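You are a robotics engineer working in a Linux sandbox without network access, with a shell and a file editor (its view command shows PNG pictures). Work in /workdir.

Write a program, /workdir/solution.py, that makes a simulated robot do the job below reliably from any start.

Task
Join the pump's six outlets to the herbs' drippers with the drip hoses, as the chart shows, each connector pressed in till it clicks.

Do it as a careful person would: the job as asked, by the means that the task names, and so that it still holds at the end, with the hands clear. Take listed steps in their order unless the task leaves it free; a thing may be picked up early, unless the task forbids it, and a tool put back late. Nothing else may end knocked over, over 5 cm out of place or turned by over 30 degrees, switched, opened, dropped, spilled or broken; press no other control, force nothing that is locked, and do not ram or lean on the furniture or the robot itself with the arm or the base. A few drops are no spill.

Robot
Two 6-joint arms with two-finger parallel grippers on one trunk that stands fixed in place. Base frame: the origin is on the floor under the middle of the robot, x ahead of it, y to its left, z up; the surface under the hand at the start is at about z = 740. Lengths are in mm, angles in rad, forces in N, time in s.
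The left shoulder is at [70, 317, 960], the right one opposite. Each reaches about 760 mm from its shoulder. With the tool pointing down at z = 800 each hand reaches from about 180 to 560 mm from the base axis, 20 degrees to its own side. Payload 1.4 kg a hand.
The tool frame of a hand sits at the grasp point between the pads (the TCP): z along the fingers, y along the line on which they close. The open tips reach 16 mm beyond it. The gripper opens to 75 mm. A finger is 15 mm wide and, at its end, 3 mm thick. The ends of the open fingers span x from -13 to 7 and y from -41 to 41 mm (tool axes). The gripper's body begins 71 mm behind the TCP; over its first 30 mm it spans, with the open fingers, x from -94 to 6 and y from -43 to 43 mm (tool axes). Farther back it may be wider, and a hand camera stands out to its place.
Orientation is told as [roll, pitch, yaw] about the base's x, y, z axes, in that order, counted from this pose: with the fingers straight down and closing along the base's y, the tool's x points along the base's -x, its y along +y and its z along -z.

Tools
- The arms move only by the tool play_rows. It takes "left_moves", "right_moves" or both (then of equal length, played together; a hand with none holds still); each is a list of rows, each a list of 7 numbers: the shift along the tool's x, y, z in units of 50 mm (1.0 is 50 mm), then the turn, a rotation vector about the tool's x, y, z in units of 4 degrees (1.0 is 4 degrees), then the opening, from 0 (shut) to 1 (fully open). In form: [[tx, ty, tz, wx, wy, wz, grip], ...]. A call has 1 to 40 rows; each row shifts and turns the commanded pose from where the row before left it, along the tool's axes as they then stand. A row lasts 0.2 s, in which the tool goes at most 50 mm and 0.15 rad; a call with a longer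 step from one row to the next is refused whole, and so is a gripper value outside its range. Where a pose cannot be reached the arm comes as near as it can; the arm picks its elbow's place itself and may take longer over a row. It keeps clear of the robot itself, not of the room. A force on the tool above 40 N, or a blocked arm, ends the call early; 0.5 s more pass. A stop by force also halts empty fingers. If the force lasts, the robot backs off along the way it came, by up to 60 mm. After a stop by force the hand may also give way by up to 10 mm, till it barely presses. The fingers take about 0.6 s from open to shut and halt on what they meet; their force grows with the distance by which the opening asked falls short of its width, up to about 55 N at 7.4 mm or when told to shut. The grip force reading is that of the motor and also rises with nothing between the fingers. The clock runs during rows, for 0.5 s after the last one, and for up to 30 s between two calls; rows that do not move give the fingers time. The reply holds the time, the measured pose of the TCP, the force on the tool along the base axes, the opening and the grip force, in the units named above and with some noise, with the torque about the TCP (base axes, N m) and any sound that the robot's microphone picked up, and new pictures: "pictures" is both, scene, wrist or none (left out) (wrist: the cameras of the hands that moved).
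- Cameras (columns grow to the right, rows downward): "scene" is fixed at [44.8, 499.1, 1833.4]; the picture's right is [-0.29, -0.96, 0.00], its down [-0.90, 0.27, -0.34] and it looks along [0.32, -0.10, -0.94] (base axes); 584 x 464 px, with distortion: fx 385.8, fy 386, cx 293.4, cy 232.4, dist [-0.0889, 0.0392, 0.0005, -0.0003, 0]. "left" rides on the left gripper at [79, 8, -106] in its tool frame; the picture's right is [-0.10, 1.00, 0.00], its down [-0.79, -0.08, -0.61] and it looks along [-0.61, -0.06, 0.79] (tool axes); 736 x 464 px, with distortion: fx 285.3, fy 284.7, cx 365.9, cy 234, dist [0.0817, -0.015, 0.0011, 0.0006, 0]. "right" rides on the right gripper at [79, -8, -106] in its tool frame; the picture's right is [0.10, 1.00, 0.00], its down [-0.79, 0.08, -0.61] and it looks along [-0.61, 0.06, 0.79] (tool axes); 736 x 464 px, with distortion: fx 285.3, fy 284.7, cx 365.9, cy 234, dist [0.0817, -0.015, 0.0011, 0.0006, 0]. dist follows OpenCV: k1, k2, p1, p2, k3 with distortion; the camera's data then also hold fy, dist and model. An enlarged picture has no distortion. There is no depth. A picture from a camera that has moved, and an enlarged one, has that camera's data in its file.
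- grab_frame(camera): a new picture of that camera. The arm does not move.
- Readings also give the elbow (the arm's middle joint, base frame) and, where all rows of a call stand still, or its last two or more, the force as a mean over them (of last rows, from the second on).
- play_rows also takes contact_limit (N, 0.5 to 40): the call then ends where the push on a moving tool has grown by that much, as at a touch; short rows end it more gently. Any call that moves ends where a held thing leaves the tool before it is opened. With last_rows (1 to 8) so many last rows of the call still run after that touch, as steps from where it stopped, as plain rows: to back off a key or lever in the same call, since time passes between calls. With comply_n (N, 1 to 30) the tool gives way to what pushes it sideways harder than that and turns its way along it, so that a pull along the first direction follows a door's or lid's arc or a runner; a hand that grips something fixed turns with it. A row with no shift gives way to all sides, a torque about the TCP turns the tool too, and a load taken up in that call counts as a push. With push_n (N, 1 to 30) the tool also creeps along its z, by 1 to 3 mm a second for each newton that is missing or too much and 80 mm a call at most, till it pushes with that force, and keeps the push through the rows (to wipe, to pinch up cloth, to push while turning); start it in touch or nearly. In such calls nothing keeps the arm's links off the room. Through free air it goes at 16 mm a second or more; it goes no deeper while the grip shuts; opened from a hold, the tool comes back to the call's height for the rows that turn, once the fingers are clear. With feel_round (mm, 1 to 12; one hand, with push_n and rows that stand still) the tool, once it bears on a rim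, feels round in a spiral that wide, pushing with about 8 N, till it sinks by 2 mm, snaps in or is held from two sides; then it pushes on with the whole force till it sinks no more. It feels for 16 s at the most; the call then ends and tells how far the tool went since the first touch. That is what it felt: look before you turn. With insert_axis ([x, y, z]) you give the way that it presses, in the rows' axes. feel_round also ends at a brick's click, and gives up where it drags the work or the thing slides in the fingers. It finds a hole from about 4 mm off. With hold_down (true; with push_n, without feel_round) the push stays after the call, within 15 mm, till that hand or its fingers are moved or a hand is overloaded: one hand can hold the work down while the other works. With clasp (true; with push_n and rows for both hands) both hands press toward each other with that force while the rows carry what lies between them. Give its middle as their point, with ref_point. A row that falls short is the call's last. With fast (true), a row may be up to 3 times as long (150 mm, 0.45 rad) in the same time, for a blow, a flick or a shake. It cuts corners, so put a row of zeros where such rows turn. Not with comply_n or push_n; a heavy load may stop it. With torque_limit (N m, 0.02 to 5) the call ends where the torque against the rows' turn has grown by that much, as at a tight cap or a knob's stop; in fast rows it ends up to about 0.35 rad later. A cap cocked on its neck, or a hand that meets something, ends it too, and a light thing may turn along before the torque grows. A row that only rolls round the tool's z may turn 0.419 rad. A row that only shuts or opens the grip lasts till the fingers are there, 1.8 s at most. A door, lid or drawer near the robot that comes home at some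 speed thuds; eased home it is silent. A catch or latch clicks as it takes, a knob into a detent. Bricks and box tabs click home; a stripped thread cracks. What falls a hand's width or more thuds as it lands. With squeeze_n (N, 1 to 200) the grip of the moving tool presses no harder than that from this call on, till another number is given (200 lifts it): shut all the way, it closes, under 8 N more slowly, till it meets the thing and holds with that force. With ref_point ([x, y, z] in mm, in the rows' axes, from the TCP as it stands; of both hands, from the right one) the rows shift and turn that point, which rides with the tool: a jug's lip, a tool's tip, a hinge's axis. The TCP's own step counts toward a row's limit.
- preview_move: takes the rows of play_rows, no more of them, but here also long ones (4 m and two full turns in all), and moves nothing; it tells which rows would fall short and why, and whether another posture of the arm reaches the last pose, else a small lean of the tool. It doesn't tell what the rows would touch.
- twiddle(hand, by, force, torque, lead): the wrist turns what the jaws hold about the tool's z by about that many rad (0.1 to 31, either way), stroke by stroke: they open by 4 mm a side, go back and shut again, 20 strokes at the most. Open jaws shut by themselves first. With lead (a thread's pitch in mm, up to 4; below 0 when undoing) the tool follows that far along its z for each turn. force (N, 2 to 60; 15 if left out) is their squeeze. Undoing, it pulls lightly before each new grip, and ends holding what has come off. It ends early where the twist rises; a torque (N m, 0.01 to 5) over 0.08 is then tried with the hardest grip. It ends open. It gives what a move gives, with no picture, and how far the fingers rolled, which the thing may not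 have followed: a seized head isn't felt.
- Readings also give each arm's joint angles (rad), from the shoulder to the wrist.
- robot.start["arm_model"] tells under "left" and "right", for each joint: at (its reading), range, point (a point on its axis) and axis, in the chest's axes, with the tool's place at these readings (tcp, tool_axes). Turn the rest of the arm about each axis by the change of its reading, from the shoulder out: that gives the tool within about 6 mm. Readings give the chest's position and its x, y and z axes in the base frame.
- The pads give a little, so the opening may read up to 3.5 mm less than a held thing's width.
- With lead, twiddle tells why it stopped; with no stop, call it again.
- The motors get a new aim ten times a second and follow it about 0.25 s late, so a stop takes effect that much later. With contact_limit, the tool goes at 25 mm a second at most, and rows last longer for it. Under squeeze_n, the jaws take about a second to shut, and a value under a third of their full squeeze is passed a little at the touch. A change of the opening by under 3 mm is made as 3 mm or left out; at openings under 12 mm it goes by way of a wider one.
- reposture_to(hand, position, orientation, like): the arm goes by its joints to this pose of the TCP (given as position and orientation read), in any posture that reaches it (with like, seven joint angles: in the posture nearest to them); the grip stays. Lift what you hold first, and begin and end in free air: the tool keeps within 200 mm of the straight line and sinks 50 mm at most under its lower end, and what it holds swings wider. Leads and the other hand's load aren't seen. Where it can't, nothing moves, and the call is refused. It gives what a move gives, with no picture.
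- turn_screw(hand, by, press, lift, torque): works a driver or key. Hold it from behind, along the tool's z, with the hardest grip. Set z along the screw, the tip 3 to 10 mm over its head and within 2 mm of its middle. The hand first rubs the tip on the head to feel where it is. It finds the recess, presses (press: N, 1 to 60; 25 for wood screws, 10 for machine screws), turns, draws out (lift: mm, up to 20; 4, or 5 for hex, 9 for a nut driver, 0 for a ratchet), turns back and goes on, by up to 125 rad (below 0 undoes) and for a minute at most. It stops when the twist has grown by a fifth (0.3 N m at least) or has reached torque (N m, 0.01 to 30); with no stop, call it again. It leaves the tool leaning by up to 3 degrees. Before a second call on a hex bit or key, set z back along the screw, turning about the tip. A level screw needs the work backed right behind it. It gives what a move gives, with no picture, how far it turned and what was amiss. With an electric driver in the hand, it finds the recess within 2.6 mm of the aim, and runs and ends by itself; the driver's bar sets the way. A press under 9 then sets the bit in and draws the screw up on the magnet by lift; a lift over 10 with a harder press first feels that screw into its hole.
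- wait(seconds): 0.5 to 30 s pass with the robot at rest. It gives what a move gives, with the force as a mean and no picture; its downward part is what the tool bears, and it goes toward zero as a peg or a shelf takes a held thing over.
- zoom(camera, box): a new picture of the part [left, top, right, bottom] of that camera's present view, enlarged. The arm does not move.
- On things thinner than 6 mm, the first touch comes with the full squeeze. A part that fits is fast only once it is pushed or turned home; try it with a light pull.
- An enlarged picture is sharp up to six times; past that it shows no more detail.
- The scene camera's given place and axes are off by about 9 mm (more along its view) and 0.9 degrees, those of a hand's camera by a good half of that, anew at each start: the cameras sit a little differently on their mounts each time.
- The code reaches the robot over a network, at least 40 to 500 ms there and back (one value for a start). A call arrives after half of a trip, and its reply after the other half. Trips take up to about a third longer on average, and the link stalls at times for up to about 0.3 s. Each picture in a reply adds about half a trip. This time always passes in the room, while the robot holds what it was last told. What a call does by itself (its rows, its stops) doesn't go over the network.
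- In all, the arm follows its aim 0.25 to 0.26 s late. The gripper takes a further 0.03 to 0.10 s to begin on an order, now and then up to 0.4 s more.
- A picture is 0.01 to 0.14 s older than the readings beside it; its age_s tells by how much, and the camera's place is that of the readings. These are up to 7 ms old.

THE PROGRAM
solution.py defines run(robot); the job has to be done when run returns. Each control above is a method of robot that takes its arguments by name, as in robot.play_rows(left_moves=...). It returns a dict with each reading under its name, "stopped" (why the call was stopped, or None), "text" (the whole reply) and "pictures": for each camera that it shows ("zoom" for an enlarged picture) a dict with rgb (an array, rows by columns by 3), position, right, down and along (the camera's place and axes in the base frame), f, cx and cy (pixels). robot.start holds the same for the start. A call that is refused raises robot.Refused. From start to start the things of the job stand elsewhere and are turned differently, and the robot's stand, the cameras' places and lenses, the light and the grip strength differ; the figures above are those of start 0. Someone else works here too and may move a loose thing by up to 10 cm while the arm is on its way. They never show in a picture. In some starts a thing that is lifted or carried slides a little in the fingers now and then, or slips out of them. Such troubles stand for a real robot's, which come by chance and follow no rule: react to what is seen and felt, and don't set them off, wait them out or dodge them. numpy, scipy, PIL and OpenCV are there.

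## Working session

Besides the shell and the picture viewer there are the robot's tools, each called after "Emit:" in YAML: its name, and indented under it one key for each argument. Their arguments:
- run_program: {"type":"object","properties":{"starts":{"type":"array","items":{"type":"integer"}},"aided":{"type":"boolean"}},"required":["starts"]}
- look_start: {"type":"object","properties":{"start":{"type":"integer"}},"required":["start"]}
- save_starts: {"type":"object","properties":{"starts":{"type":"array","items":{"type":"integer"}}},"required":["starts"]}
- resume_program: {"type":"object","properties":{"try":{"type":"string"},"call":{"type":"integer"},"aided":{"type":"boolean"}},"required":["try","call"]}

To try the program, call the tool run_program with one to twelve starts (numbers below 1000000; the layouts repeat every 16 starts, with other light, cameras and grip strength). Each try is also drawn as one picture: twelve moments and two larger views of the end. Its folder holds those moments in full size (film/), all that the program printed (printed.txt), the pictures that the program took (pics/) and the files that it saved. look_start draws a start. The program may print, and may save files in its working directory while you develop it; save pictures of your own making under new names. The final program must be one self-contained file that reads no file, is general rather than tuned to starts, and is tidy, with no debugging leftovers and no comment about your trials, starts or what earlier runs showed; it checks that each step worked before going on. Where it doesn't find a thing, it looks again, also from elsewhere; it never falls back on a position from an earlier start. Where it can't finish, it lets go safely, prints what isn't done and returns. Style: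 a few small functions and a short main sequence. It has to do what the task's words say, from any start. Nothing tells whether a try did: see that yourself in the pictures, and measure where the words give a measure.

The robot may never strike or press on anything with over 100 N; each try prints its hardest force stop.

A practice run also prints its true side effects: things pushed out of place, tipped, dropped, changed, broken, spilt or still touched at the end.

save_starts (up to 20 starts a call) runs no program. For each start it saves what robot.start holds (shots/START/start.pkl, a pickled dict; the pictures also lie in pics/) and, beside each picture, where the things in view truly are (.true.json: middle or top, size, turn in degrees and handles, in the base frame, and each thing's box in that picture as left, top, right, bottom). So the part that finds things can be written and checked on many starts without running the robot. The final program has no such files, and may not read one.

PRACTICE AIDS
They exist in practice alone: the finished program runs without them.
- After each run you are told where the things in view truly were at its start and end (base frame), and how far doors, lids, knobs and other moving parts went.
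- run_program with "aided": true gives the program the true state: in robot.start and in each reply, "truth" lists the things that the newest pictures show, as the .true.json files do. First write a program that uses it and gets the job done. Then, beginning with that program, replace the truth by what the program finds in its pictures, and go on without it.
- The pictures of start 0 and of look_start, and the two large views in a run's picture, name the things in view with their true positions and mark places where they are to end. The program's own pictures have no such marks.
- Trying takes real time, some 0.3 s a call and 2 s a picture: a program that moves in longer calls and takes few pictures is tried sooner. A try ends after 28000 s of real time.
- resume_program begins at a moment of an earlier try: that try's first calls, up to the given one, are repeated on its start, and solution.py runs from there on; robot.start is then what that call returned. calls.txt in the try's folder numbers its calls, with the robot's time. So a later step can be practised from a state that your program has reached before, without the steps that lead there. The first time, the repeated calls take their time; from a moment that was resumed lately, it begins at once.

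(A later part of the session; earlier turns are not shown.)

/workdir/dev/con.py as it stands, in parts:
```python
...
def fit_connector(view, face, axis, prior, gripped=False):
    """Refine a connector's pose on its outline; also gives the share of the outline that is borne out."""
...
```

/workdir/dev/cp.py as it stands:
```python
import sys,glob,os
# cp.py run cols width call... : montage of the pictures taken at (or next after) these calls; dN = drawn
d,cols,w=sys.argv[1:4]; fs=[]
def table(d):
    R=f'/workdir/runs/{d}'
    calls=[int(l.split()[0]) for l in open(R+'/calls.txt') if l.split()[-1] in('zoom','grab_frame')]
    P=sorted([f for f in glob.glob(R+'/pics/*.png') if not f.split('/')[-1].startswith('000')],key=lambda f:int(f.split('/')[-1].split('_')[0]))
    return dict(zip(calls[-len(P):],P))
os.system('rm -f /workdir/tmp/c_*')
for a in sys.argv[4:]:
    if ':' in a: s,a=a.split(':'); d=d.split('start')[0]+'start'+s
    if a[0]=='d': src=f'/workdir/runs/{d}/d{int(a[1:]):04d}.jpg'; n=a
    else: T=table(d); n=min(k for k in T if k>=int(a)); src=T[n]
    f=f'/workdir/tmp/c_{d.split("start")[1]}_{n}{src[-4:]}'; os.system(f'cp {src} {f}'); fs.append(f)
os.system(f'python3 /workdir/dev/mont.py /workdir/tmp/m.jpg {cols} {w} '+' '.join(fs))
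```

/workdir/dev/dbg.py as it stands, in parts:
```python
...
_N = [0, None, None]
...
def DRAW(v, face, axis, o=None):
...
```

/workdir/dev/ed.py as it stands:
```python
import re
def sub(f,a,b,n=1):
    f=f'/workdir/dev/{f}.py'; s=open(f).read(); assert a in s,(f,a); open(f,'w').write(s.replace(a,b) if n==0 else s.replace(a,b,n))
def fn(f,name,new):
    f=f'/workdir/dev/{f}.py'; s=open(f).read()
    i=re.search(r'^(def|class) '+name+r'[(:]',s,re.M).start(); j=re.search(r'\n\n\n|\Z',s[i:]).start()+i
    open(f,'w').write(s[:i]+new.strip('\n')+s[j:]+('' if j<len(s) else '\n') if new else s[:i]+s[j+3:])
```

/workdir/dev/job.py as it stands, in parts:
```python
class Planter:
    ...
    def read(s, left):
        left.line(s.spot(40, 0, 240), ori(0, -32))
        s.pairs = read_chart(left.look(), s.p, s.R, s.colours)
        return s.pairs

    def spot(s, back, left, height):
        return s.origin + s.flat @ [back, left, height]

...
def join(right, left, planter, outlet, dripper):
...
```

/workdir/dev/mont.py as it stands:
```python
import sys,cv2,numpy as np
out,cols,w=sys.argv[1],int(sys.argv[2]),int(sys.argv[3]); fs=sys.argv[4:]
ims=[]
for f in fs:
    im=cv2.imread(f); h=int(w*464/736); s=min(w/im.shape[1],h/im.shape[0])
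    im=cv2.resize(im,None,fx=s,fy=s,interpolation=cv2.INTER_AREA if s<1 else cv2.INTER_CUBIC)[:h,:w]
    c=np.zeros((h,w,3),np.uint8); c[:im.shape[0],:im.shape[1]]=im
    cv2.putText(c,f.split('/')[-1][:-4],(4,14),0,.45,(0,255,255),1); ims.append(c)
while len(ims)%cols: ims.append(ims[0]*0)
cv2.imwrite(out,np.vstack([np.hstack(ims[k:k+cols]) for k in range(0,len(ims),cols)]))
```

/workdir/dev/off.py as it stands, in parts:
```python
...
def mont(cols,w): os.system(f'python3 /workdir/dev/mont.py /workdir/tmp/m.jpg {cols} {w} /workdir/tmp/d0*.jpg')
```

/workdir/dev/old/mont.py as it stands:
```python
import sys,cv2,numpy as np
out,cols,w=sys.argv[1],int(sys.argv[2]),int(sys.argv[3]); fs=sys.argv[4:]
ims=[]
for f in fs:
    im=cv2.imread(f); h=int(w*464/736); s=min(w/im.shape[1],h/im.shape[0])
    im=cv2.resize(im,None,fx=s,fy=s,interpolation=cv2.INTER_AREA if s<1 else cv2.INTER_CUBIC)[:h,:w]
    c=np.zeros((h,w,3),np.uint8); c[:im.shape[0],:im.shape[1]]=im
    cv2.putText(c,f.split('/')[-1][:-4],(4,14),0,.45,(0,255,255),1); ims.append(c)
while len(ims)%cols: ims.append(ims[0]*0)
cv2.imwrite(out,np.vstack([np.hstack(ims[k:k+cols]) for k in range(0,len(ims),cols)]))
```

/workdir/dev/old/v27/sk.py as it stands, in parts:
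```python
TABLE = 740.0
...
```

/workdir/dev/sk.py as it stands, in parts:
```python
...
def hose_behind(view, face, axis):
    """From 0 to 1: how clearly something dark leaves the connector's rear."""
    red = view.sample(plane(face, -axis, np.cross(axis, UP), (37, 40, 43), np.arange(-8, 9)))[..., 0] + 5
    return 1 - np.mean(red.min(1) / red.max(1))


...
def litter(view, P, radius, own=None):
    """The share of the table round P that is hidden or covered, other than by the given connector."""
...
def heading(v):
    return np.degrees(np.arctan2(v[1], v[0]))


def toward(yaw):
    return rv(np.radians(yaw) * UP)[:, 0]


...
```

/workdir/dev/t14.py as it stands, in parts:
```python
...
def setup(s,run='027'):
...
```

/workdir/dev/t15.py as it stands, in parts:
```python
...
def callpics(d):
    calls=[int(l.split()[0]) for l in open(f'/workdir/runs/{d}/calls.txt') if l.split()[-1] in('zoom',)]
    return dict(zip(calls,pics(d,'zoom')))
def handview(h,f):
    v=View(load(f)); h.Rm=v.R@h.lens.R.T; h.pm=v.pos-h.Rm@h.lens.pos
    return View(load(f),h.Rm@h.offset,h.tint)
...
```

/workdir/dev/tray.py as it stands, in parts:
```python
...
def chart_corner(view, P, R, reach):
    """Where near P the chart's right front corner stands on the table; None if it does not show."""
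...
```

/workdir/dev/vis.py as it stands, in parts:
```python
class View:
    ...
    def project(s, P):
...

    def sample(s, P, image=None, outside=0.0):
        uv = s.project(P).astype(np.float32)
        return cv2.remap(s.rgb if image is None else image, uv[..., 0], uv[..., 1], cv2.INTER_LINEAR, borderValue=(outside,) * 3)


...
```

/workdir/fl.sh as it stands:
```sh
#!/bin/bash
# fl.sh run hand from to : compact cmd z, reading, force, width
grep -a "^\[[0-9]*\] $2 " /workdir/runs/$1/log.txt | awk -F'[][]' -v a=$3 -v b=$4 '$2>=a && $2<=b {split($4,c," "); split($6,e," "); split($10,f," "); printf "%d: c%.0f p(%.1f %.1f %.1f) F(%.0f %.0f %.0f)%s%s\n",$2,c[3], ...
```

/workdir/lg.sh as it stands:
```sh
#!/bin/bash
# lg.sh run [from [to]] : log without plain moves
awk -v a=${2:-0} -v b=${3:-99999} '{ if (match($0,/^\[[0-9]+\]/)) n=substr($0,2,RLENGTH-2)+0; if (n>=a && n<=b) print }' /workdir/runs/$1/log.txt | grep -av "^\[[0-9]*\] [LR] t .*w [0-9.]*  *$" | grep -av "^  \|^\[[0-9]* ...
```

View /workdir/tmp/m.jpg

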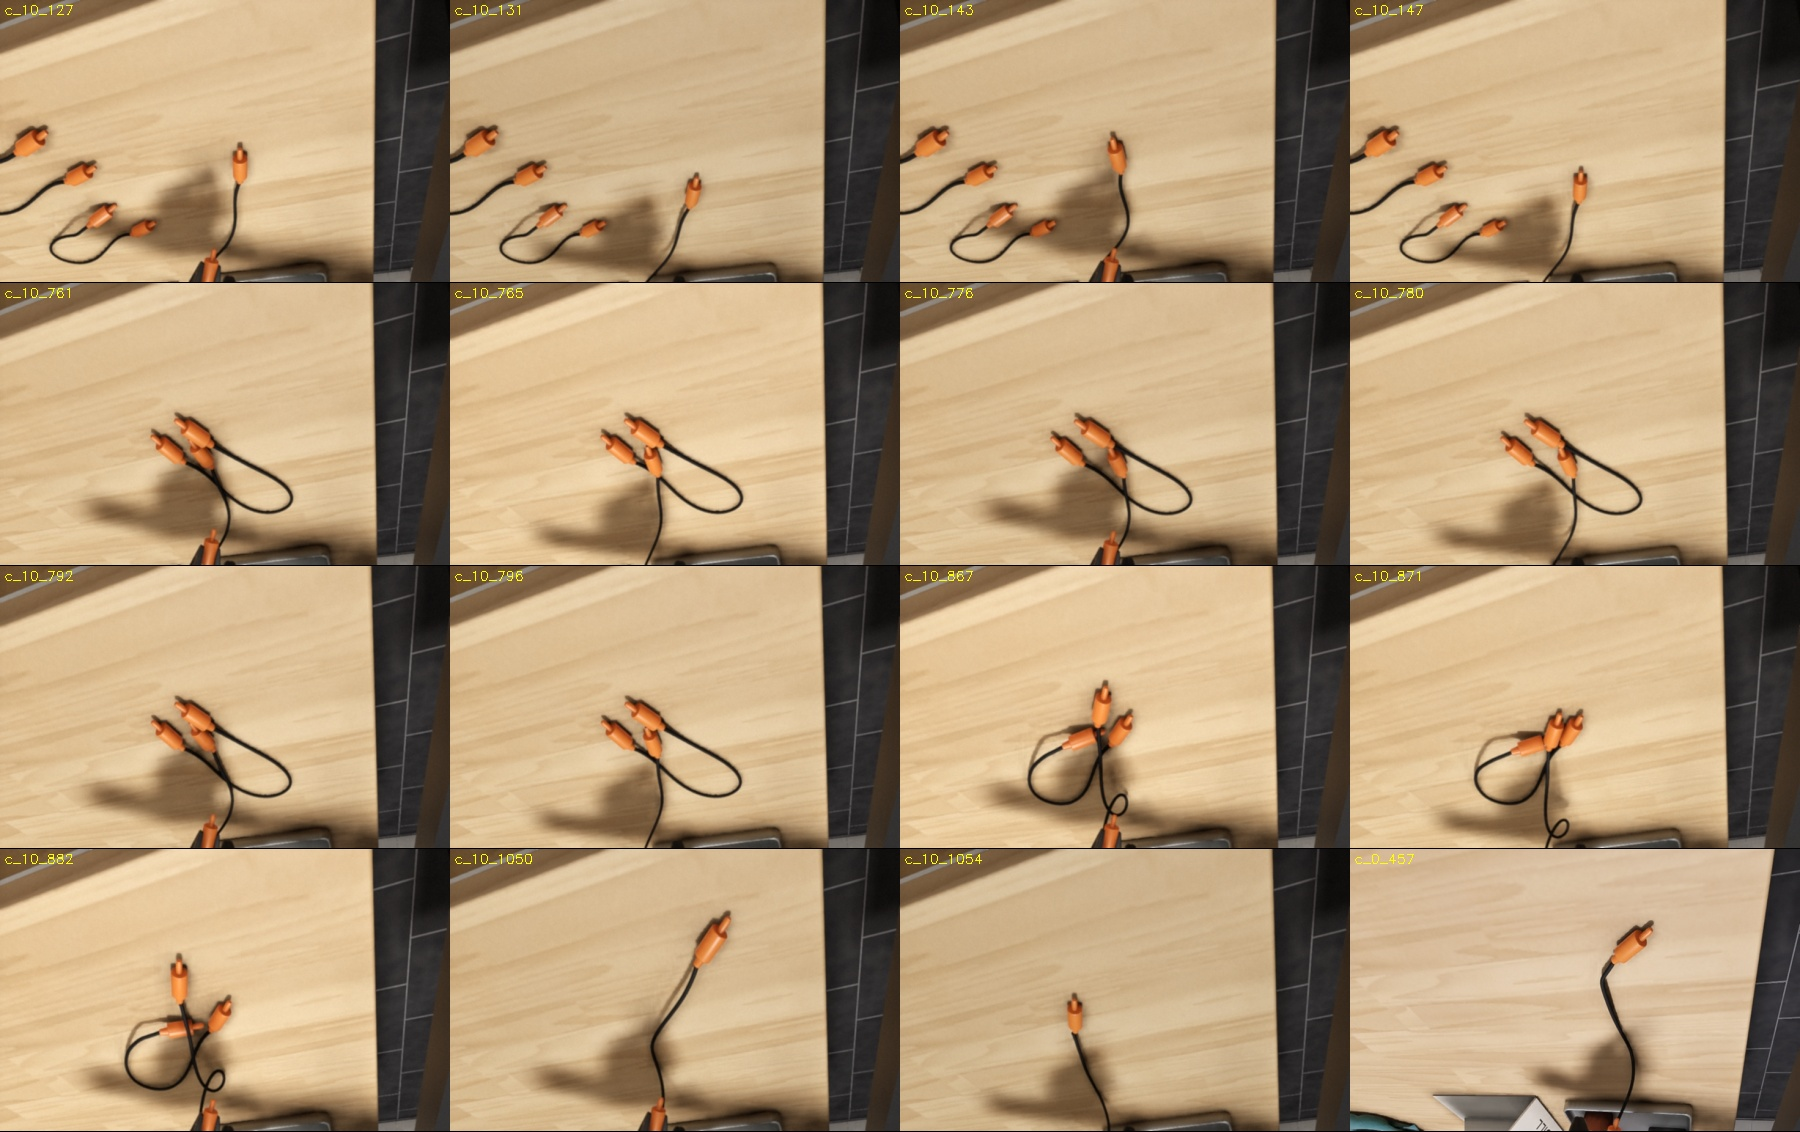

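```bash
cd /workdir; for r in "123 147" "1045 1054" "877 890"; do W=130 ./lg.sh 031_start10 $r | grep "seen" | grep -v "(\[ *4[0-9][0-9]\|(\[ *5[0-9][0-9]"; done; W=130 ./lg.sh 031_start0 449 457 | grep seen;  W=140 ./lg.sh 031_start10 667 750 | grep "lying\|best\|clasp"; W=250 ./lg.sh 031_start10 895 975 | grep "truth" | awk 'NR%7==1'; python3 dev/cp.py 031_start10 4 450 689 895 898 930 945 975 1000 1220
```

```text
[127] seen (([ 328.62, -135.08, 748.85]), ([-0.27, -0.96, -0.07])) 0.9792874896437448 0.0
[129] seen (([ 329.2 , -122.55, 751.04]), ([-0.36, -0.93, -0.08])) 0.9549071618037135 0.0
[131] seen (([ 333.06, -101.39, 754.34]), ([-0.42, -0.9 , -0.11])) 0.9369544131910766 0.0
[143] seen (([ 346.73, -155.53, 750.34]), ([-0.14, -0.99, -0.04])) 1.024390243902439 0.0
[145] seen (([ 344.56, -138.3 , 751.96]), ([-0.23, -0.97, -0.04])) 1.043664383561644 0.0
[147] seen (([ 345.6 , -111.45, 752.16]), ([-0.34, -0.93, -0.11])) 1.4851674641148325 0.0
[1050] seen (([ 282.25, -211.8 , 755.39]), ([-0.74, -0.67, -0.1 ])) 1.037295081967213 0.0
[1052] seen (([ 284.57, -212.87, 754.49]), ([-0.77, -0.63, -0.08])) 1.029930299302993 0.0
[1054] seen (([ 399.13, -128.31, 750.26]), ([0.41, 0.91, 0.06])) 1.0162532078699744 0.060780622
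[882] seen (([ 361.81, -196.63, 755.36]), ([-0.41, -0.91, -0.07])) 1.0276276276276277 0.0
[882] seen (([ 341.47, -142.81, 754.15]), ([-0.69, -0.72, -0.04])) 0.7122752150117279 0.0
[882] seen (([ 398.65, -141.31, 765.04]), ([ 1. , 0.03, -0.03])) 0.4965893587994543 0.05677005
[884] seen (([ 363.82, -186.82, 755.74]), ([-0.4 , -0.91, -0.11])) 1.1362776025236594 0.0
[884] seen (([ 341.92, -141.57, 752.95]), ([-0.69, -0.72, -0.04])) 0.7384131971720346 0.0
[886] seen (([ 341.89, -141.64, 753.06]), ([-0.69, -0.72, -0.04])) 0.7458693941778127 0.0
[453] seen (([ 252.38, -164.33, 743.06]), ([-0.89, -0.45, 0.06])) 1.0087552341073467 0.01076415
[455] seen (([ 252.48, -164.5 , 743.3 ]), ([-0.89, -0.46, 0.06])) 1.011787072243346 0.00999545
[457] seen (([ 266.73, -142.71, 742.98]), ([-0.82, -0.57, 0.05])) 1.0096061479346783 0.0005773092
[674] lying (([321.79, 745.09, 747.93]), ([-0.16, 0.99, 0.01])) 0.0
[674] lying (([361.07, 750.38, 750.83]), ([-0.16, 0.99, -0.01])) 0.013407537
[674] lying (([406.99, 769.14, 752.04]), ([-0.03, 1. , -0.03])) 0.08207361
[674] lying (([448.25, 773. , 749.53]), ([-0.04, 1. , 0. ])) 0.12174636
[674] lying (([489.12, 785.89, 753.33]), ([0.02, 1. , 0.01])) 0.0
[683] clasp waist (([-10.08, -2.72, 17.67]), ([-0.88, -0. , 0.47]))
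[698] lying (([406.18, 768.12, 753.58]), ([-0.03, 1. , -0.02])) 0.11609485
[698] lying (([447.98, 773.25, 749.41]), ([-0.05, 1. , 0.01])) 0.1633785
[698] lying (([487.89, 784.87, 754.67]), ([0.02, 1. , 0.01])) 0.0
[707] clasp waist (([-8.03, -3.45, 21.62]), ([-0.73, -0.01, 0.68]))
[717] lying (([ 415.08, -131.71, 747.03]), ([ 0.5 , -0.87, -0.03])) 0.0
[717] best (([ 415.08, -131.71, 747.03]), ([ 0.5 , -0.87, -0.03]), -24) 0.20352311644365417
[734] clasp pin (([-6.31, -1.18, 16.47]), ([ 0.93, -0.01, -0.37]))
[750] clasp rear (([ 3.92, 0.16, 24.63]), ([0.31, 0.01, 0.95]))
[895] truth [([313.0, 231.0, 807.0], 2), ([387.0, 323.0, 833.0], 1), ([388.0, -64.0, 855.0], 52), ([389.0, 454.0, 833.0], 0), ([316.0, 351.0, 807.0], 1)]
[932] truth [([314.0, 231.0, 807.0], 1), ([387.0, 323.0, 833.0], 0), ([386.0, 257.0, 833.0], 3), ([391.0, 154.0, 807.0], 45), ([340.0, 98.0, 934.0], 42), ([389.0, 454.0, 833.0], 0), ([316.0, 351.0, 807.0], 1)]
[972] truth [([314.0, 231.0, 807.0], 0), ([387.0, 323.0, 833.0], 0), ([386.0, 257.0, 833.0], 0), ([389.0, 157.0, 765.0], 27), ([418.0, 157.0, 765.0], 12), ([315.0, 311.0, 807.0], 3), ([389.0, 454.0, 833.0], 0), ([316.0, 351.0, 807.0], 1)]
```

View /workdir/tmp/m.jpg

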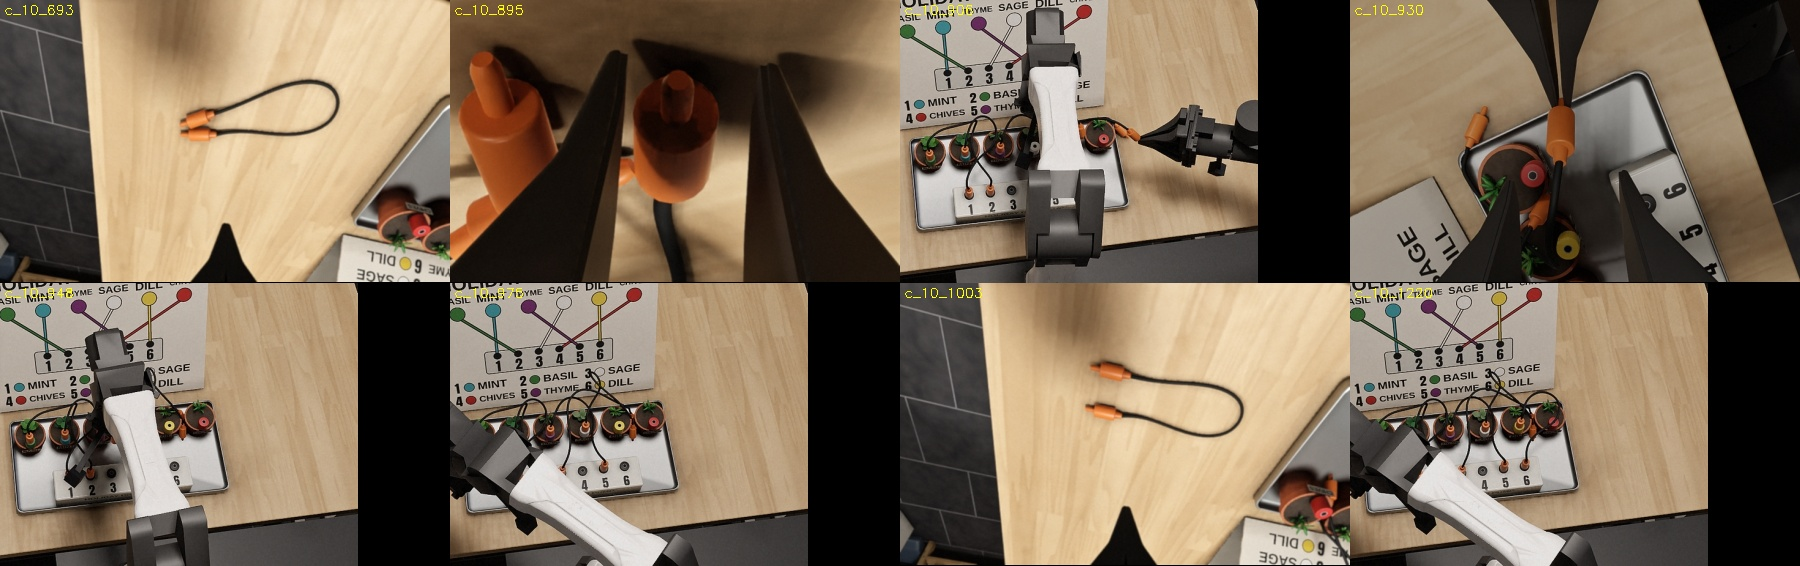

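```bash
cd /workdir
W=135 ./lg.sh 031_start5 1225 1362 | grep "socket\|missed\|poke to [12]\|TROUBLE\|NOCL\|clasp" | cut -c1-125; echo; W=135 ./lg.sh 031_start1 1080 1200 | grep "socket\|missed\|poke to [12]\|TROUBLE" | cut -c1-125; for s in 0 1 5 10 12; do grep -ac "missed \[" runs/031_start$s/log.txt; done
```

```text
[1232] poke missed [ 0.06 -0.82 -0.01] [ 0.8 0.09 -3.12] [-2.59 0.74 0. ] 0.9829400754387991
[1242] poke missed [ 0.73 -1.42 0.06] [-0.16 -0.2 -1.28] [-0.09 1.62 0. ] 0.9837719328879623
[1253] poke missed [-0.58 -1. -0.09] [ 2.11 -0.89 -3.38] [-2.8 1. 0. ] 0.9859906622106394
[1263] poke missed [ 1.9 -1.32 0.19] [ 0.06 -1.05 -0.99] [1.31 2.14 0. ] 0.9838968572653798
[1274] poke missed [4.96 0.32 0.58] [ 5.22 -1.03 -4.5 ] [-4.99 0.22 0. ] 0.9788778875780771
[1275] TROUBLE a pin did not find its hole advance>plug_second_end>plug_in>find_hole
[1284] socket [329.18 306.85 796.89] [ 2.19 -1.93 0.22] 0.9364618359141887
[1286] socket [331.37 304.93 797.1 ] [-0.5 0.86 -0.04] 0.927167912542456
[1299] poke to 18 15.0 [-1.6 -0.1 22. ] 
[1305] clasp rear (([ 5.11, 0.25, 22.08]), ([0.32, 0.01, 0.95]))
[1310] poke to 20 10.0 [-1.6 -1.1 21.7] 
[1317] clasp rear (([ 4.9 , -0.03, 21.9 ]), ([0.32, 0.01, 0.95]))
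[1323] poke to 23 10.5 [-2.1 1.2 25.4] 
[1330] clasp rear (([ 4.18, 0.44, 22.05]), ([0.31, 0.01, 0.95]))
[1337] poke to 26 12.0 [-2.8 1.3 28.9] 
[1344] clasp rear (([ 4.51, 1.38, 22. ]), ([0.32, 0.01, 0.95]))
[1352] poke to 29 13.5 [-4.1 2. 37.6] 
[1359] clasp rear (([ 3.68, 0.43, 22.11]), ([0.32, 0.01, 0.95]))
[1360] NOCLICK 3

[1082] poke missed [-0.11 0.64 -0.01] [-0.75 0.3 -2.26] [ 2.8 -1.5 0. ] 0.9597471213268949
[1093] poke missed [ 0.16 -0.1 0.01] [ 2.58 -0.25 -2.68] [-3.09 0.25 0. ] 0.9560297335649625
[1105] poke missed [0.14 0.04 0. ] [-1.75 1.52 -1.92] [ 2.93 -0.73 0. ] 0.9599292858546947
[1117] poke missed [ 0.41 1.17 -0.01] [ 3.46 -0.68 -2.03] [-3.99 1.57 0. ] 0.9558385221314365
[1129] poke missed [-1.42 0.59 -0.04] [-2.62 1.47 -1.94] [ 3.42 -2.2 0. ] 0.9724879972321483
[1140] poke missed [ 0.38 -0.22 0.01] [ 2.83 -0.56 -2.85] [-2.78 1.61 0. ] 0.9688648233833733
[1141] TROUBLE a pin did not find its hole advance>plug_second_end>plug_in>find_hole
[1150] socket [360.95 227.12 792.86] [-0.08 0.11 -0. ] 0.9041412592166463
[1152] socket [360.87 227.23 792.86] [ 0.37 1.06 -0.01] 0.8933532547041242
[1164] poke missed [-0.9 0.41 -0.03] [ 0.21 1.26 -5.25] [ 1.97 -5.01 0. ] 0.9503192761405851
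[1180] poke to 18 20.0 [-0.7 2. 22. ] 
[1192] poke to 20 10.0 [-0.6 0.8 19.7] snap
5
12
26
6
13
```

```bash
cd /workdir; ./fl.sh 031_start1 L 1045 1106 | cut -c1-110; W=135 ./lg.sh 031_start1 1045 1106 | grep "socket\|poke\|held" | cut -c1-125;  python3 dev/cp.py 031_start1 4 450 d1082 d1093 d1105 d1117 5:d1232 5:d1242 5:d1253 5:1362 5:d1286 5:1294 5:1366 12:1279
```

```text
1046: c833 p(359.1 236.8 831.7) F(-1 -2 2) w 12.8 	1047: c834 p(358.5 236.5 832.6) F(2 -1 -0) w 12.8 	1048: c8
1049: c833 p(356.2 235.3 832.3) F(3 -1 -0) w 12.8 	1050: c834 p(355.5 235.0 831.9) F(3 0 0) w 12.8 	1051: c834
1052: c835 p(352.8 235.4 832.7) F(-0 0 -1) w 12.8 	1053: c832 p(352.6 235.8 830.8) F(0 1 0) w 12.8 	1054: c830
1055: c827 p(353.2 235.8 826.1) F(0 0 5) w 12.8 	1056: c825 p(352.9 236.2 825.8) F(-1 -0 8) w 12.8 	1057: c822
1059: c838 p(353.0 235.1 835.2) F(1 -1 -1) w 12.8 	1060: c829 p(357.6 233.8 827.7) F(-2 0 1) w 12.8 	1061: c83
1062: c831 p(359.6 231.2 828.7) F(-2 1 0) w 12.8 	1063: c831 p(359.7 231.2 828.8) F(-2 0 0) w 12.8 	1064: c831
1065: c832 p(359.4 230.3 829.1) F(-1 -1 -1) w 12.8 	1066: c832 p(359.3 229.3 828.9) F(2 0 1) w 12.8 	1067: c82
1068: c827 p(362.1 228.3 825.6) F(-0 1 8) w 12.8 	1069: c824 p(361.7 229.1 825.5) F(-1 0 12) w 12.8 	1071: c83
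1072: c829 p(358.2 233.9 827.2) F(0 0 0) w 12.8 	1073: c830 p(357.7 232.6 827.2) F(-0 -1 1) w 12.8 	1074: c831
1075: c831 p(357.2 230.7 828.2) F(1 -0 -1) w 12.8 	1076: c832 p(356.8 231.2 828.4) F(-0 0 -1) w 12.8 	1077: c8
1078: c833 p(356.9 230.0 829.8) F(0 1 -1) w 12.8 	1079: c830 p(355.3 230.2 827.9) F(0 -1 1) w 12.8 	1080: c828
1081: c825 p(355.9 229.7 825.8) F(-4 2 12) w 12.8 	1083: c836 p(356.8 230.4 833.0) F(0 0 -1) w 12.8 	1084: c83
1085: c830 p(359.5 231.8 828.2) F(-2 0 -0) w 12.8 	1086: c831 p(359.4 231.0 828.4) F(-0 2 1) w 12.8 	1087: c83
1088: c832 p(358.8 228.9 829.4) F(1 0 0) w 12.8 	1089: c830 p(359.3 229.1 829.1) F(-2 -0 1) w 12.8 	1090: c827
1091: c825 p(361.7 229.3 825.7) F(-2 0 9) w 12.8 	1092: c822 p(360.7 229.0 825.0) F(-2 0 10) w 12.8 	1094: c83
1095: c829 p(358.2 233.0 827.4) F(0 -2 0) w 12.8 	1096: c830 p(358.1 232.5 827.5) F(0 -1 1) w 12.8 	1097: c830
1098: c831 p(356.3 230.4 827.3) F(1 0 -0) w 12.8 	1099: c831 p(356.0 230.0 828.0) F(-0 -1 -0) w 12.8 	1100: c8
1101: c829 p(356.2 229.5 827.2) F(-0 1 1) w 12.8 	1102: c827 p(355.9 228.9 826.0) F(-0 1 9) w 12.8 	1103: c824
1104: c822 p(355.4 230.1 825.3) F(-1 1 20) w 12.8 	1106: c835 p(355.1 229.7 831.2) F(0 0 -2) w 12.8 	
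[1045] held (([ 1.26, 0.24, 28.88]), ([ 0.31, -0.01, 0.95])) 0.5243324862253803
[1045] socket [361.33 227.62 792.86] [ 0.18 0.65 -0.01] 0.905343811376701
[1052] poke from [-2.6 0.83 1.21] [-0.3 0.3 -1.1]
[1057] poke to 8 12.5 [-0.8 -0.9 14.2] 
[1058] held (([ 2.93, 0.24, 26.09]), ([ 0.31, -0.01, 0.95])) 0.6213495201396587
[1058] poke missed [-1.33 0.43 -0.04] [-4.25 3.28 -4.32] [ 3.42 -4.85 0. ] 0.8090583649205536
[1066] poke from [ 0.14 -0.08 1.01] [2.2 0. 1. ]
[1069] poke to 8 7.5 [-1.1 0.4 12.1] 
[1070] held (([ 3.11, 0.31, 26.1 ]), ([ 0.3 , -0.01, 0.95])) 0.5108787242983516
[1070] poke missed [ 0.19 0.88 -0.01] [ 2.85 -0.08 -2.43] [-3.41 0.14 0. ] 0.9569109364586718
[1078] poke from [0.27 0.15 1.93] [ 0.4 0.8 -0.8]
[1081] poke to 8 7.5 [-4. 1.5 12. ] 
[1082] held (([ 3.48, 0.64, 26.16]), ([ 0.3 , -0.01, 0.95])) 0.529274892940231
[1082] poke missed [-0.11 0.64 -0.01] [-0.75 0.3 -2.26] [ 2.8 -1.5 0. ] 0.9597471213268949
[1088] poke from [ 0.14 -0.08 1.03] [1.4 0. 0.1]
[1092] poke to 8 10.0 [-1.8 0.1 10.5] 
[1093] held (([ 3.15, 0.55, 25.62]), ([ 0.3 , -0.01, 0.96])) 0.5108658240235722
[1093] poke missed [ 0.16 -0.1 0.01] [ 2.58 -0.25 -2.68] [-3.09 0.25 0. ] 0.9560297335649625
[1100] poke from [0.11 0.06 1.46] [-0.2 -0.2 -0.4]
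[1104] poke to 8 10.0 [-1.1 0.7 19.7] 
[1105] held (([ 3.9 , 0.27, 25.22]), ([ 0.3 , -0.02, 0.96])) 0.5363106279182086
[1105] poke missed [0.14 0.04 0. ] [-1.75 1.52 -1.92] [ 2.93 -0.73 0. ] 0.9599292858546947
```

View /workdir/tmp/m.jpg

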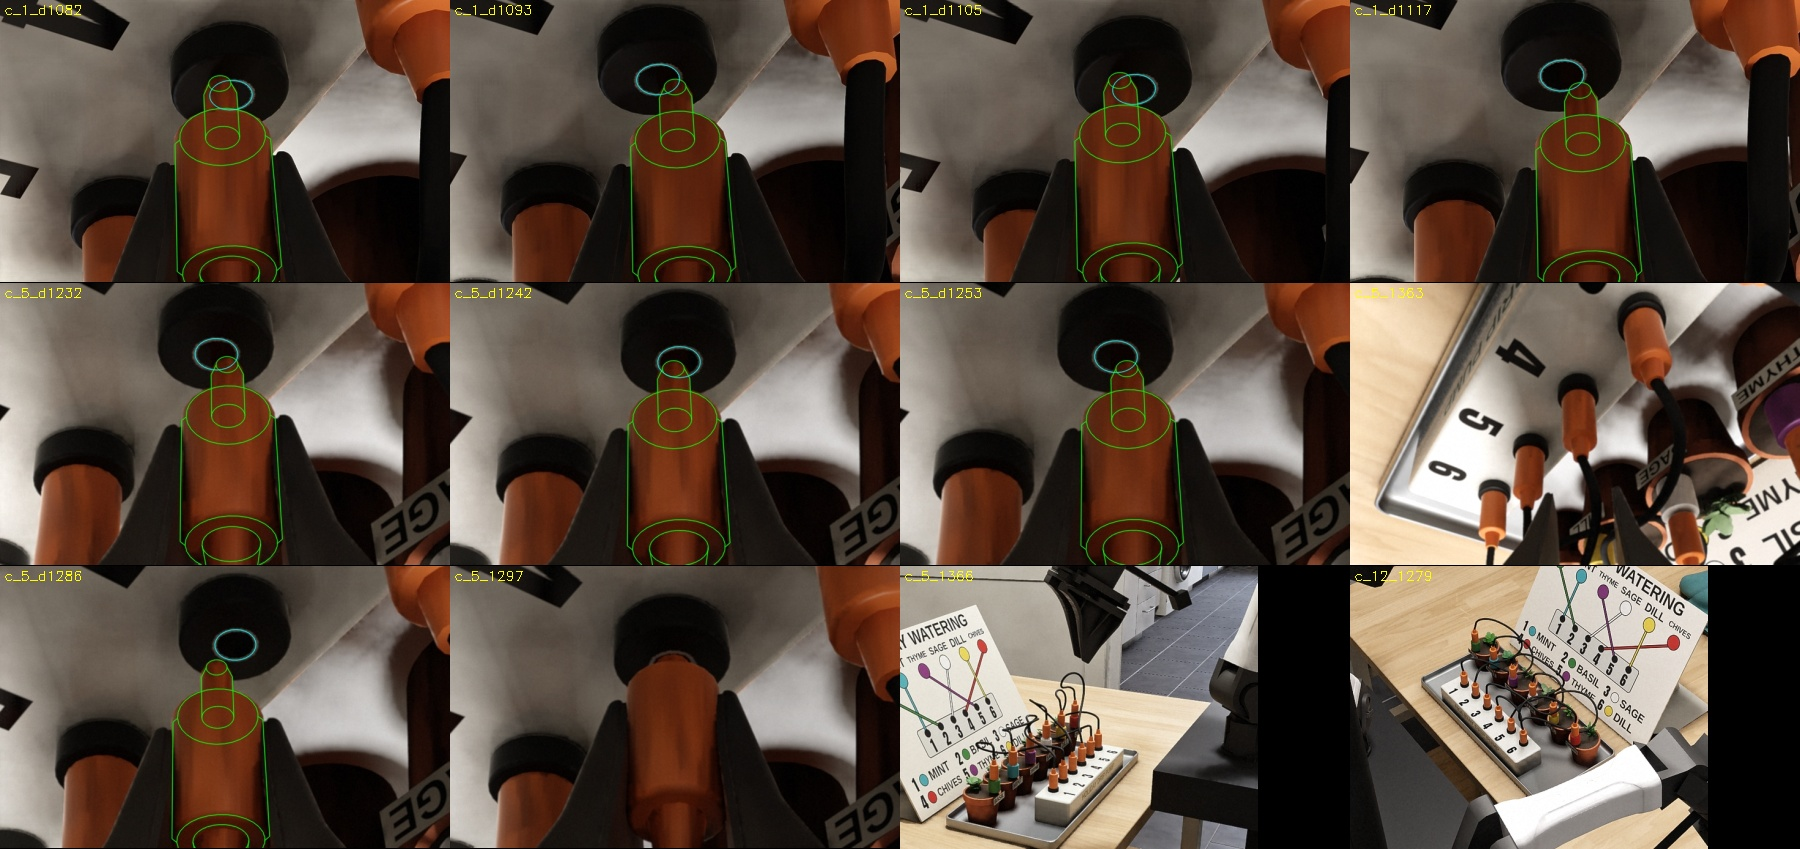

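```bash
cd /workdir; cat > dev/t23.py <<'E'
import re,sys,numpy as np,glob
np.set_printoptions(precision=2,suppress=True,linewidth=200)
def nums(s): return [float(x) for x in re.findall(r'-?\d+\.\d*(?:e-?\d+)?',s)]
rows=[]
for f in glob.glob(f'/workdir/runs/{sys.argv[1]}_start*/log.txt'):
    L=open(f,errors='ignore').read().split('\n'); mv=[]; marks=[]
    for l in L:
        if re.match(r'\[\d+\] L t',l): x=nums(l); mv.append((np.array(x[1:4]),np.array(x[4:7]),np.array(x[7:10]),np.array(x[10:13])))
        elif 'poke from' in l: marks.append([len(mv)-1,np.array(nums(l)[:3]),True])
        elif 'poke missed' in l: marks[-1][2]=False
    for i,off,ok in marks:
        c,e,r,F=mv[i]; j=i+1
        while j<len(mv)-1 and mv[j][3][2]<3 and (mv[j][0]+mv[j][1])[2]>(c+e)[2]-off[2]-1.5: j+=1
        a=np.arctan2(c[1]-317,c[0]-70); M=np.array([[np.cos(a),np.sin(a),0],[-np.sin(a),np.cos(a),0],[0,0,1]])
        d=mv[j][0]+mv[j][1]-c-e
        rows.append(np.r_[M@d,M@e,M@F,M@off,ok,j-i,np.hypot(c[1]-317,c[0]-70)])
A=np.array(rows); print(len(A),'ok',A[:,12].mean(),'drift mean',A[:,:2].mean(0),'sd',A[:,:2].std(0),'off sd',A[:,9:11].std(0),'e sd',A[:,3:5].std(0))
for k in (0,1):
    X=np.c_[np.ones(len(A)),A[:,3+k],A[:,5],A[:,6+k],A[:,8]]; b=np.linalg.lstsq(X,A[:,k],rcond=None)[0]; print(k,'1,e,ez,F,Fz',b,'res',(A[:,k]-X@b).std())
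for n in (1,2,3,4): m=A[:,13]==n; print(n,m.sum(),A[m,12].mean(),A[m,:2].std(0))
E
python3 dev/t23.py 031; cat > dev/seat.py <<'E'
import re,sys,glob,ast
for f in sorted(glob.glob(f'/workdir/runs/{sys.argv[1]}_start*/log.txt')):
    H={}
    for l in open(f,errors='ignore'):
        m=re.match(r'\[(\d+)\]    truth (.*)',l)
        if m:
            for c,t in ast.literal_eval(m[2]):
                if t<12 and (805<c[2]<813 or 831<c[2]<839):
                    k=next((k for k in H if abs(k[0]-c[0])+abs(k[1]-c[1])<14),(c[0],c[1])); h=H.setdefault(k,[])
                    if not h or h[-1][1]!=c[2]: h.append((int(m[1]),int(c[2])))
    print(f.split('/')[-2],' | '.join(' '.join(f'{n}:{z}' for n,z in h[-3:]) for h in H.values()))
E
python3 dev/seat.py 031
```

```text
124 ok 0.46774193548387094 drift mean [0.21 0.02] sd [0.77 0.44] off sd [1.04 0.46] e sd [2.08 2.44]
0 1,e,ez,F,Fz [ 0.21 -0.15 -0.01  0.18  0.02] res 0.7124001456550676
1 1,e,ez,F,Fz [-0.03 -0.01 -0.03 -0.09  0.  ] res 0.42459707766916377
1 46 0.30434782608695654 [0.67 0.33]
2 67 0.5970149253731343 [0.79 0.49]
3 11 0.36363636363636365 [0.86 0.53]
4 0 nan [nan nan]
031_start0 141:837 161:833 | 184:838 194:812 202:808 | 274:838 296:833 | 508:837 527:833 | 550:838 593:812 612:807 | 719:838 737:833 | 760:835 776:812 784:807
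031_start1 145:837 157:834 | 186:812 193:807 | 270:838 278:833 | 335:811 342:807 | 636:838 645:833 | 668:836 683:811 690:807 | 804:838 826:833 | 863:812 880:808 1197:807 | 995:838 1020:833 | 1197:808
031_start10 210:837 219:833 | 255:812 270:807 | 603:838 611:833 | 646:811 663:807 | 919:837 927:833 | 950:838 964:811 972:807 | 1146:838 1154:833 | 1177:838 1200:812 1217:807
031_start12 175:838 193:833 | 232:812 250:807 | 340:837 356:833 | 415:812 423:807 | 695:838 718:835 | 760:812 768:807 | 894:838 903:833 | 948:811 965:807 | 1173:838 1196:834 | 1257:812 1276:808
031_start2 
031_start3 142:838 162:833 | 194:812 201:807
031_start4 
031_start5 141:837 160:833 | 181:836 192:812 209:807 | 296:837 315:833 | 337:835 362:812 369:807 | 652:838 679:835 | 702:834 715:811 723:807 | 969:838 978:833 | 1001:835 1026:812 1034:807 | 1158:837 1166:833 | 1189:834 1297:812 1363:808/workdir/dev/t23.py:20: RuntimeWarning: Mean of empty slice.
  for n in (1,2,3,4): m=A[:,13]==n; print(n,m.sum(),A[m,12].mean(),A[m,:2].std(0))
numpy/_core/_methods.py:144: RuntimeWarning: invalid value encountered in scalar divide
  ret = ret.dtype.type(ret / rcount)
numpy/_core/_methods.py:222: RuntimeWarning: Degrees of freedom <= 0 for slice
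  ret = _var(a, axis=axis, dtype=dtype, out=out, ddof=ddof,
numpy/_core/_methods.py:180: RuntimeWarning: invalid value encountered in divide
  arrmean = um.true_divide(arrmean, div, out=arrmean,
numpy/_core/_methods.py:211: RuntimeWarning: invalid value encountered in divide
  ret = um.true_divide(
```

```bash
cd /workdir; cp dev/sk.py dev/old/sk31.py; cp dev/job.py dev/old/job31.py; cp dev/con.py dev/old/con31.py; python3 - <<'E'
exec(open('dev/ed.py').read())
fn('sk','find_lying','''
def fit_patch(view, P, halvings):
    """Poses and scores of the connectors that may make up an orange patch; one that fits badly is halved."""
    if len(P) < 40:
        return []
    mid, found = P.mean(0), []
    spread, axes = np.linalg.eigh(np.cov(P.T))
    if 6 ** 2 < spread[2] < 22 ** 2 and 2.5 ** 2 < spread[1] < 11 ** 2:
        fits = [fit_connector(view, mid + 11 * a, a, lying) for a in (axes[:, 2], -axes[:, 2])]
        found.append(max(fits, key=lambda fit: fit[2] + 0.4 * hose_behind(view, *fit[:2])))
    if halvings and 6 ** 2 < spread[2] < 30 ** 2 and 4.5 ** 2 < spread[1] < 16 ** 2 and not any(fit[2] > 0.8 for fit in found):
        for axis in (*axes.T[1:], *-axes.T[1:]):
            found += fit_patch(view, P[(P - mid) @ axis > 0], halvings - 1)
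    return found


def find_lying(view, where):
    """Connectors that lie on this part of the table, as (front face, axis)."""
    fits, found = [], []
    label = cv2.connectedComponents(np.uint8(view.orange > 0.72))[1]
    for k in np.nonzero(np.bincount(label.ravel())[1:] > 40)[0] + 1:
        rays = view.rays(np.argwhere(label == k)[:, ::-1])
        if rays[:, 2].max() < -0.3 and where(view.on_table(rays, 7).mean(0)):
            fits += fit_patch(view, view.on_table(rays, 7), 1)
    for face, axis, score in sorted(fits, key=lambda fit: -fit[2]):
        if score + 0.35 * hose_behind(view, face, axis) > 0.78 and all(np.linalg.norm(face - f - 12 * (axis - a))  > 11 for f, a in found):
            found.append((face, axis))
    view.fits = fits
    return found


def runs_under(view, face, axis, corner, R):
    """Whether the hose of this connector, followed along the table, meets the chart that stands left of the corner."""
    P, way = view.on_table(face - 32 * axis - view.pos, 4), heading(-axis)
    for _ in range(26):
        ways = way + np.arange(-40, 41, 5)
        steps = P + 5 * np.array([toward(w) for w in ways])
        k = gaussian_filter1d(view.sample(steps[None])[0, :, 0], 2).argmin()
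        P, way = steps[k], (way + ways[k]) / 2
        back, left, _ = (P - corner) @ R
        if abs(back + 3) < 3:
            LOG('passes the corner at', left)
            return left > -4
    return False
''')
sub('vis','''    def sample(s, P''','''    def on_table(s, rays, height):
        """Where these lines of sight come down to this height over the table."""
        return s.pos + rays * (TABLE + height - s.pos[2]) / rays[..., 2:]

    def sample(s, P''')
E
cat > dev/t24.py <<'E'
exec(open('/workdir/dev/t15.py').read())
import time
LOG=lambda *a: print('   ',*a)
RING=lambda *a: 0
os.chdir('/workdir/tmp'); fs=[]
for i,(s,n) in enumerate([(0,813),(10,693),(10,717),(10,761),(10,867),(10,871),(10,882),(10,1054),(2,41),(3,41),(12,41),(1,41)]):
    L,R,pl=setup(s,'031'); cp=callpics(f'031_start{s}'); v=handview(R,cp[n]); t=time.time()
    cs=find_lying(v,pl.beside); _N[0]=i; cv2.imwrite(f'd{i:04d}.jpg',v.rgb[:,:,::-1])
    print(s,n,len(cs),round(time.time()-t,1),[(round(float(f[2]),2),round(float(hose_behind(v,*f[:2])),1)) for f in v.fits])
    for c in cs: DRAW(v,*c)
    if n==41:
        k=chart_corner(v,pl.spot(180,-210,0),pl.flat,90); print([bool(runs_under(v,*c,k,pl.flat)) for c in cs])
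    else:
        im=cv2.imread(f'd{i:04d}.jpg'); u,w=np.int32(v.project(np.mean([c[0] for c in cs or v.fits],0))); cv2.imwrite(f'd{i:04d}.jpg',im[max(0,w-70):w+70,max(0,u-110):u+110])
    fs.append(f'/workdir/tmp/d{i:04d}.jpg')
os.system('python3 /workdir/dev/mont.py /workdir/tmp/m.jpg 4 450 '+' '.join(fs))
E
python3 dev/t24.py
```

```text
0 813 1 0.3 [(0.47, 0.9), (0.34, 0.8), (0.23, 0.1), (0.28, 0.8), (0.84, 0.8)]
10 693 0 0.2 [(0.29, 0.3), (0.34, 0.7), (0.4, 0.3), (0.21, 0.4), (0.34, 0.4)]
10 717 2 0.3 [(0.09, 0.2), (0.23, 0.2), (0.69, 0.8), (0.23, 0.2), (0.32, 0.7), (0.92, 0.8)]
10 761 3 0.3 [(0.39, 0.9), (0.27, 0.7), (0.71, 0.9), (0.29, 0.6), (0.75, 0.9), (0.97, 0.9)]
10 867 3 0.2 [(0.95, 0.8), (0.96, 0.9), (0.81, 0.8), (0.3, 0.9), (0.28, 0.8)]
10 871 1 0.1 [(0.48, 0.5), (0.34, 0.3), (0.68, 0.8)]
10 882 3 0.4 [(0.96, 0.8), (0.97, 0.9), (0.72, 0.5), (0.4, 0.6), (0.18, 0.9), (0.75, 0.5), (0.35, 0.7), (0.31, 0.9), (0.29, 0.8)]
10 1054 1 0.1 [(0.93, 0.8)]
2 41 6 0.3 [(0.98, 0.8), (0.93, 0.8), (0.95, 0.8), (0.92, 0.8), (0.93, 0.8), (0.91, 0.8)]
    corner [478.22 116.32 740.  ] [ 10.03 -24.6    0.  ] 0.82279813
    passes the corner at -287.41308774536463
    passes the corner at -52.54681358929675
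    passes the corner at -231.13528776758616
    passes the corner at -1.443076410320162
[False, False, False, False, False, True]
3 41 6 0.3 [(0.95, 0.9), (0.94, 0.9), (0.95, 0.8), (0.91, 0.8), (0.93, 0.8), (0.93, 0.8)]
    corner [538.01  87.77 740.  ] [50.54  1.71  0.  ] 0.8164947
    passes the corner at -269.28407271106516
    passes the corner at -13.962889871023943
    passes the corner at 40.34461648602442
    passes the corner at -227.12867310252489
[False, False, False, False, True, False]
12 41 6 0.3 [(0.96, 0.9), (0.95, 0.9), (0.93, 0.9), (0.92, 0.8), (0.9, 0.9), (0.9, 0.9)]
    corner [516.66  71.53 740.  ] [21.83  5.23  0.  ] 0.9360567
    passes the corner at -272.059306059974
    passes the corner at -225.0741342732816
    passes the corner at -207.3502445731948
    passes the corner at -156.30767254385168
    passes the corner at -23.672323446402842
    passes the corner at -75.13618998778746
[False, False, False, False, False, False]
1 41 6 0.3 [(0.97, 0.8), (0.97, 0.8), (0.91, 0.9), (0.9, 0.8), (0.9, 0.8), (0.91, 0.8)]
    corner [554.48  55.52 740.  ] [-56.93 -41.53   0.  ] 0.8476224
    passes the corner at -60.865006334049724
    passes the corner at -148.92163823203305
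    passes the corner at -111.58846050367059
[False, False, False, False, False, False][ WARN:0@0.630] global loadsave.cpp:1063 imwrite_ Unsupported depth image for selected encoder is fallbacked to CV_8U.
```

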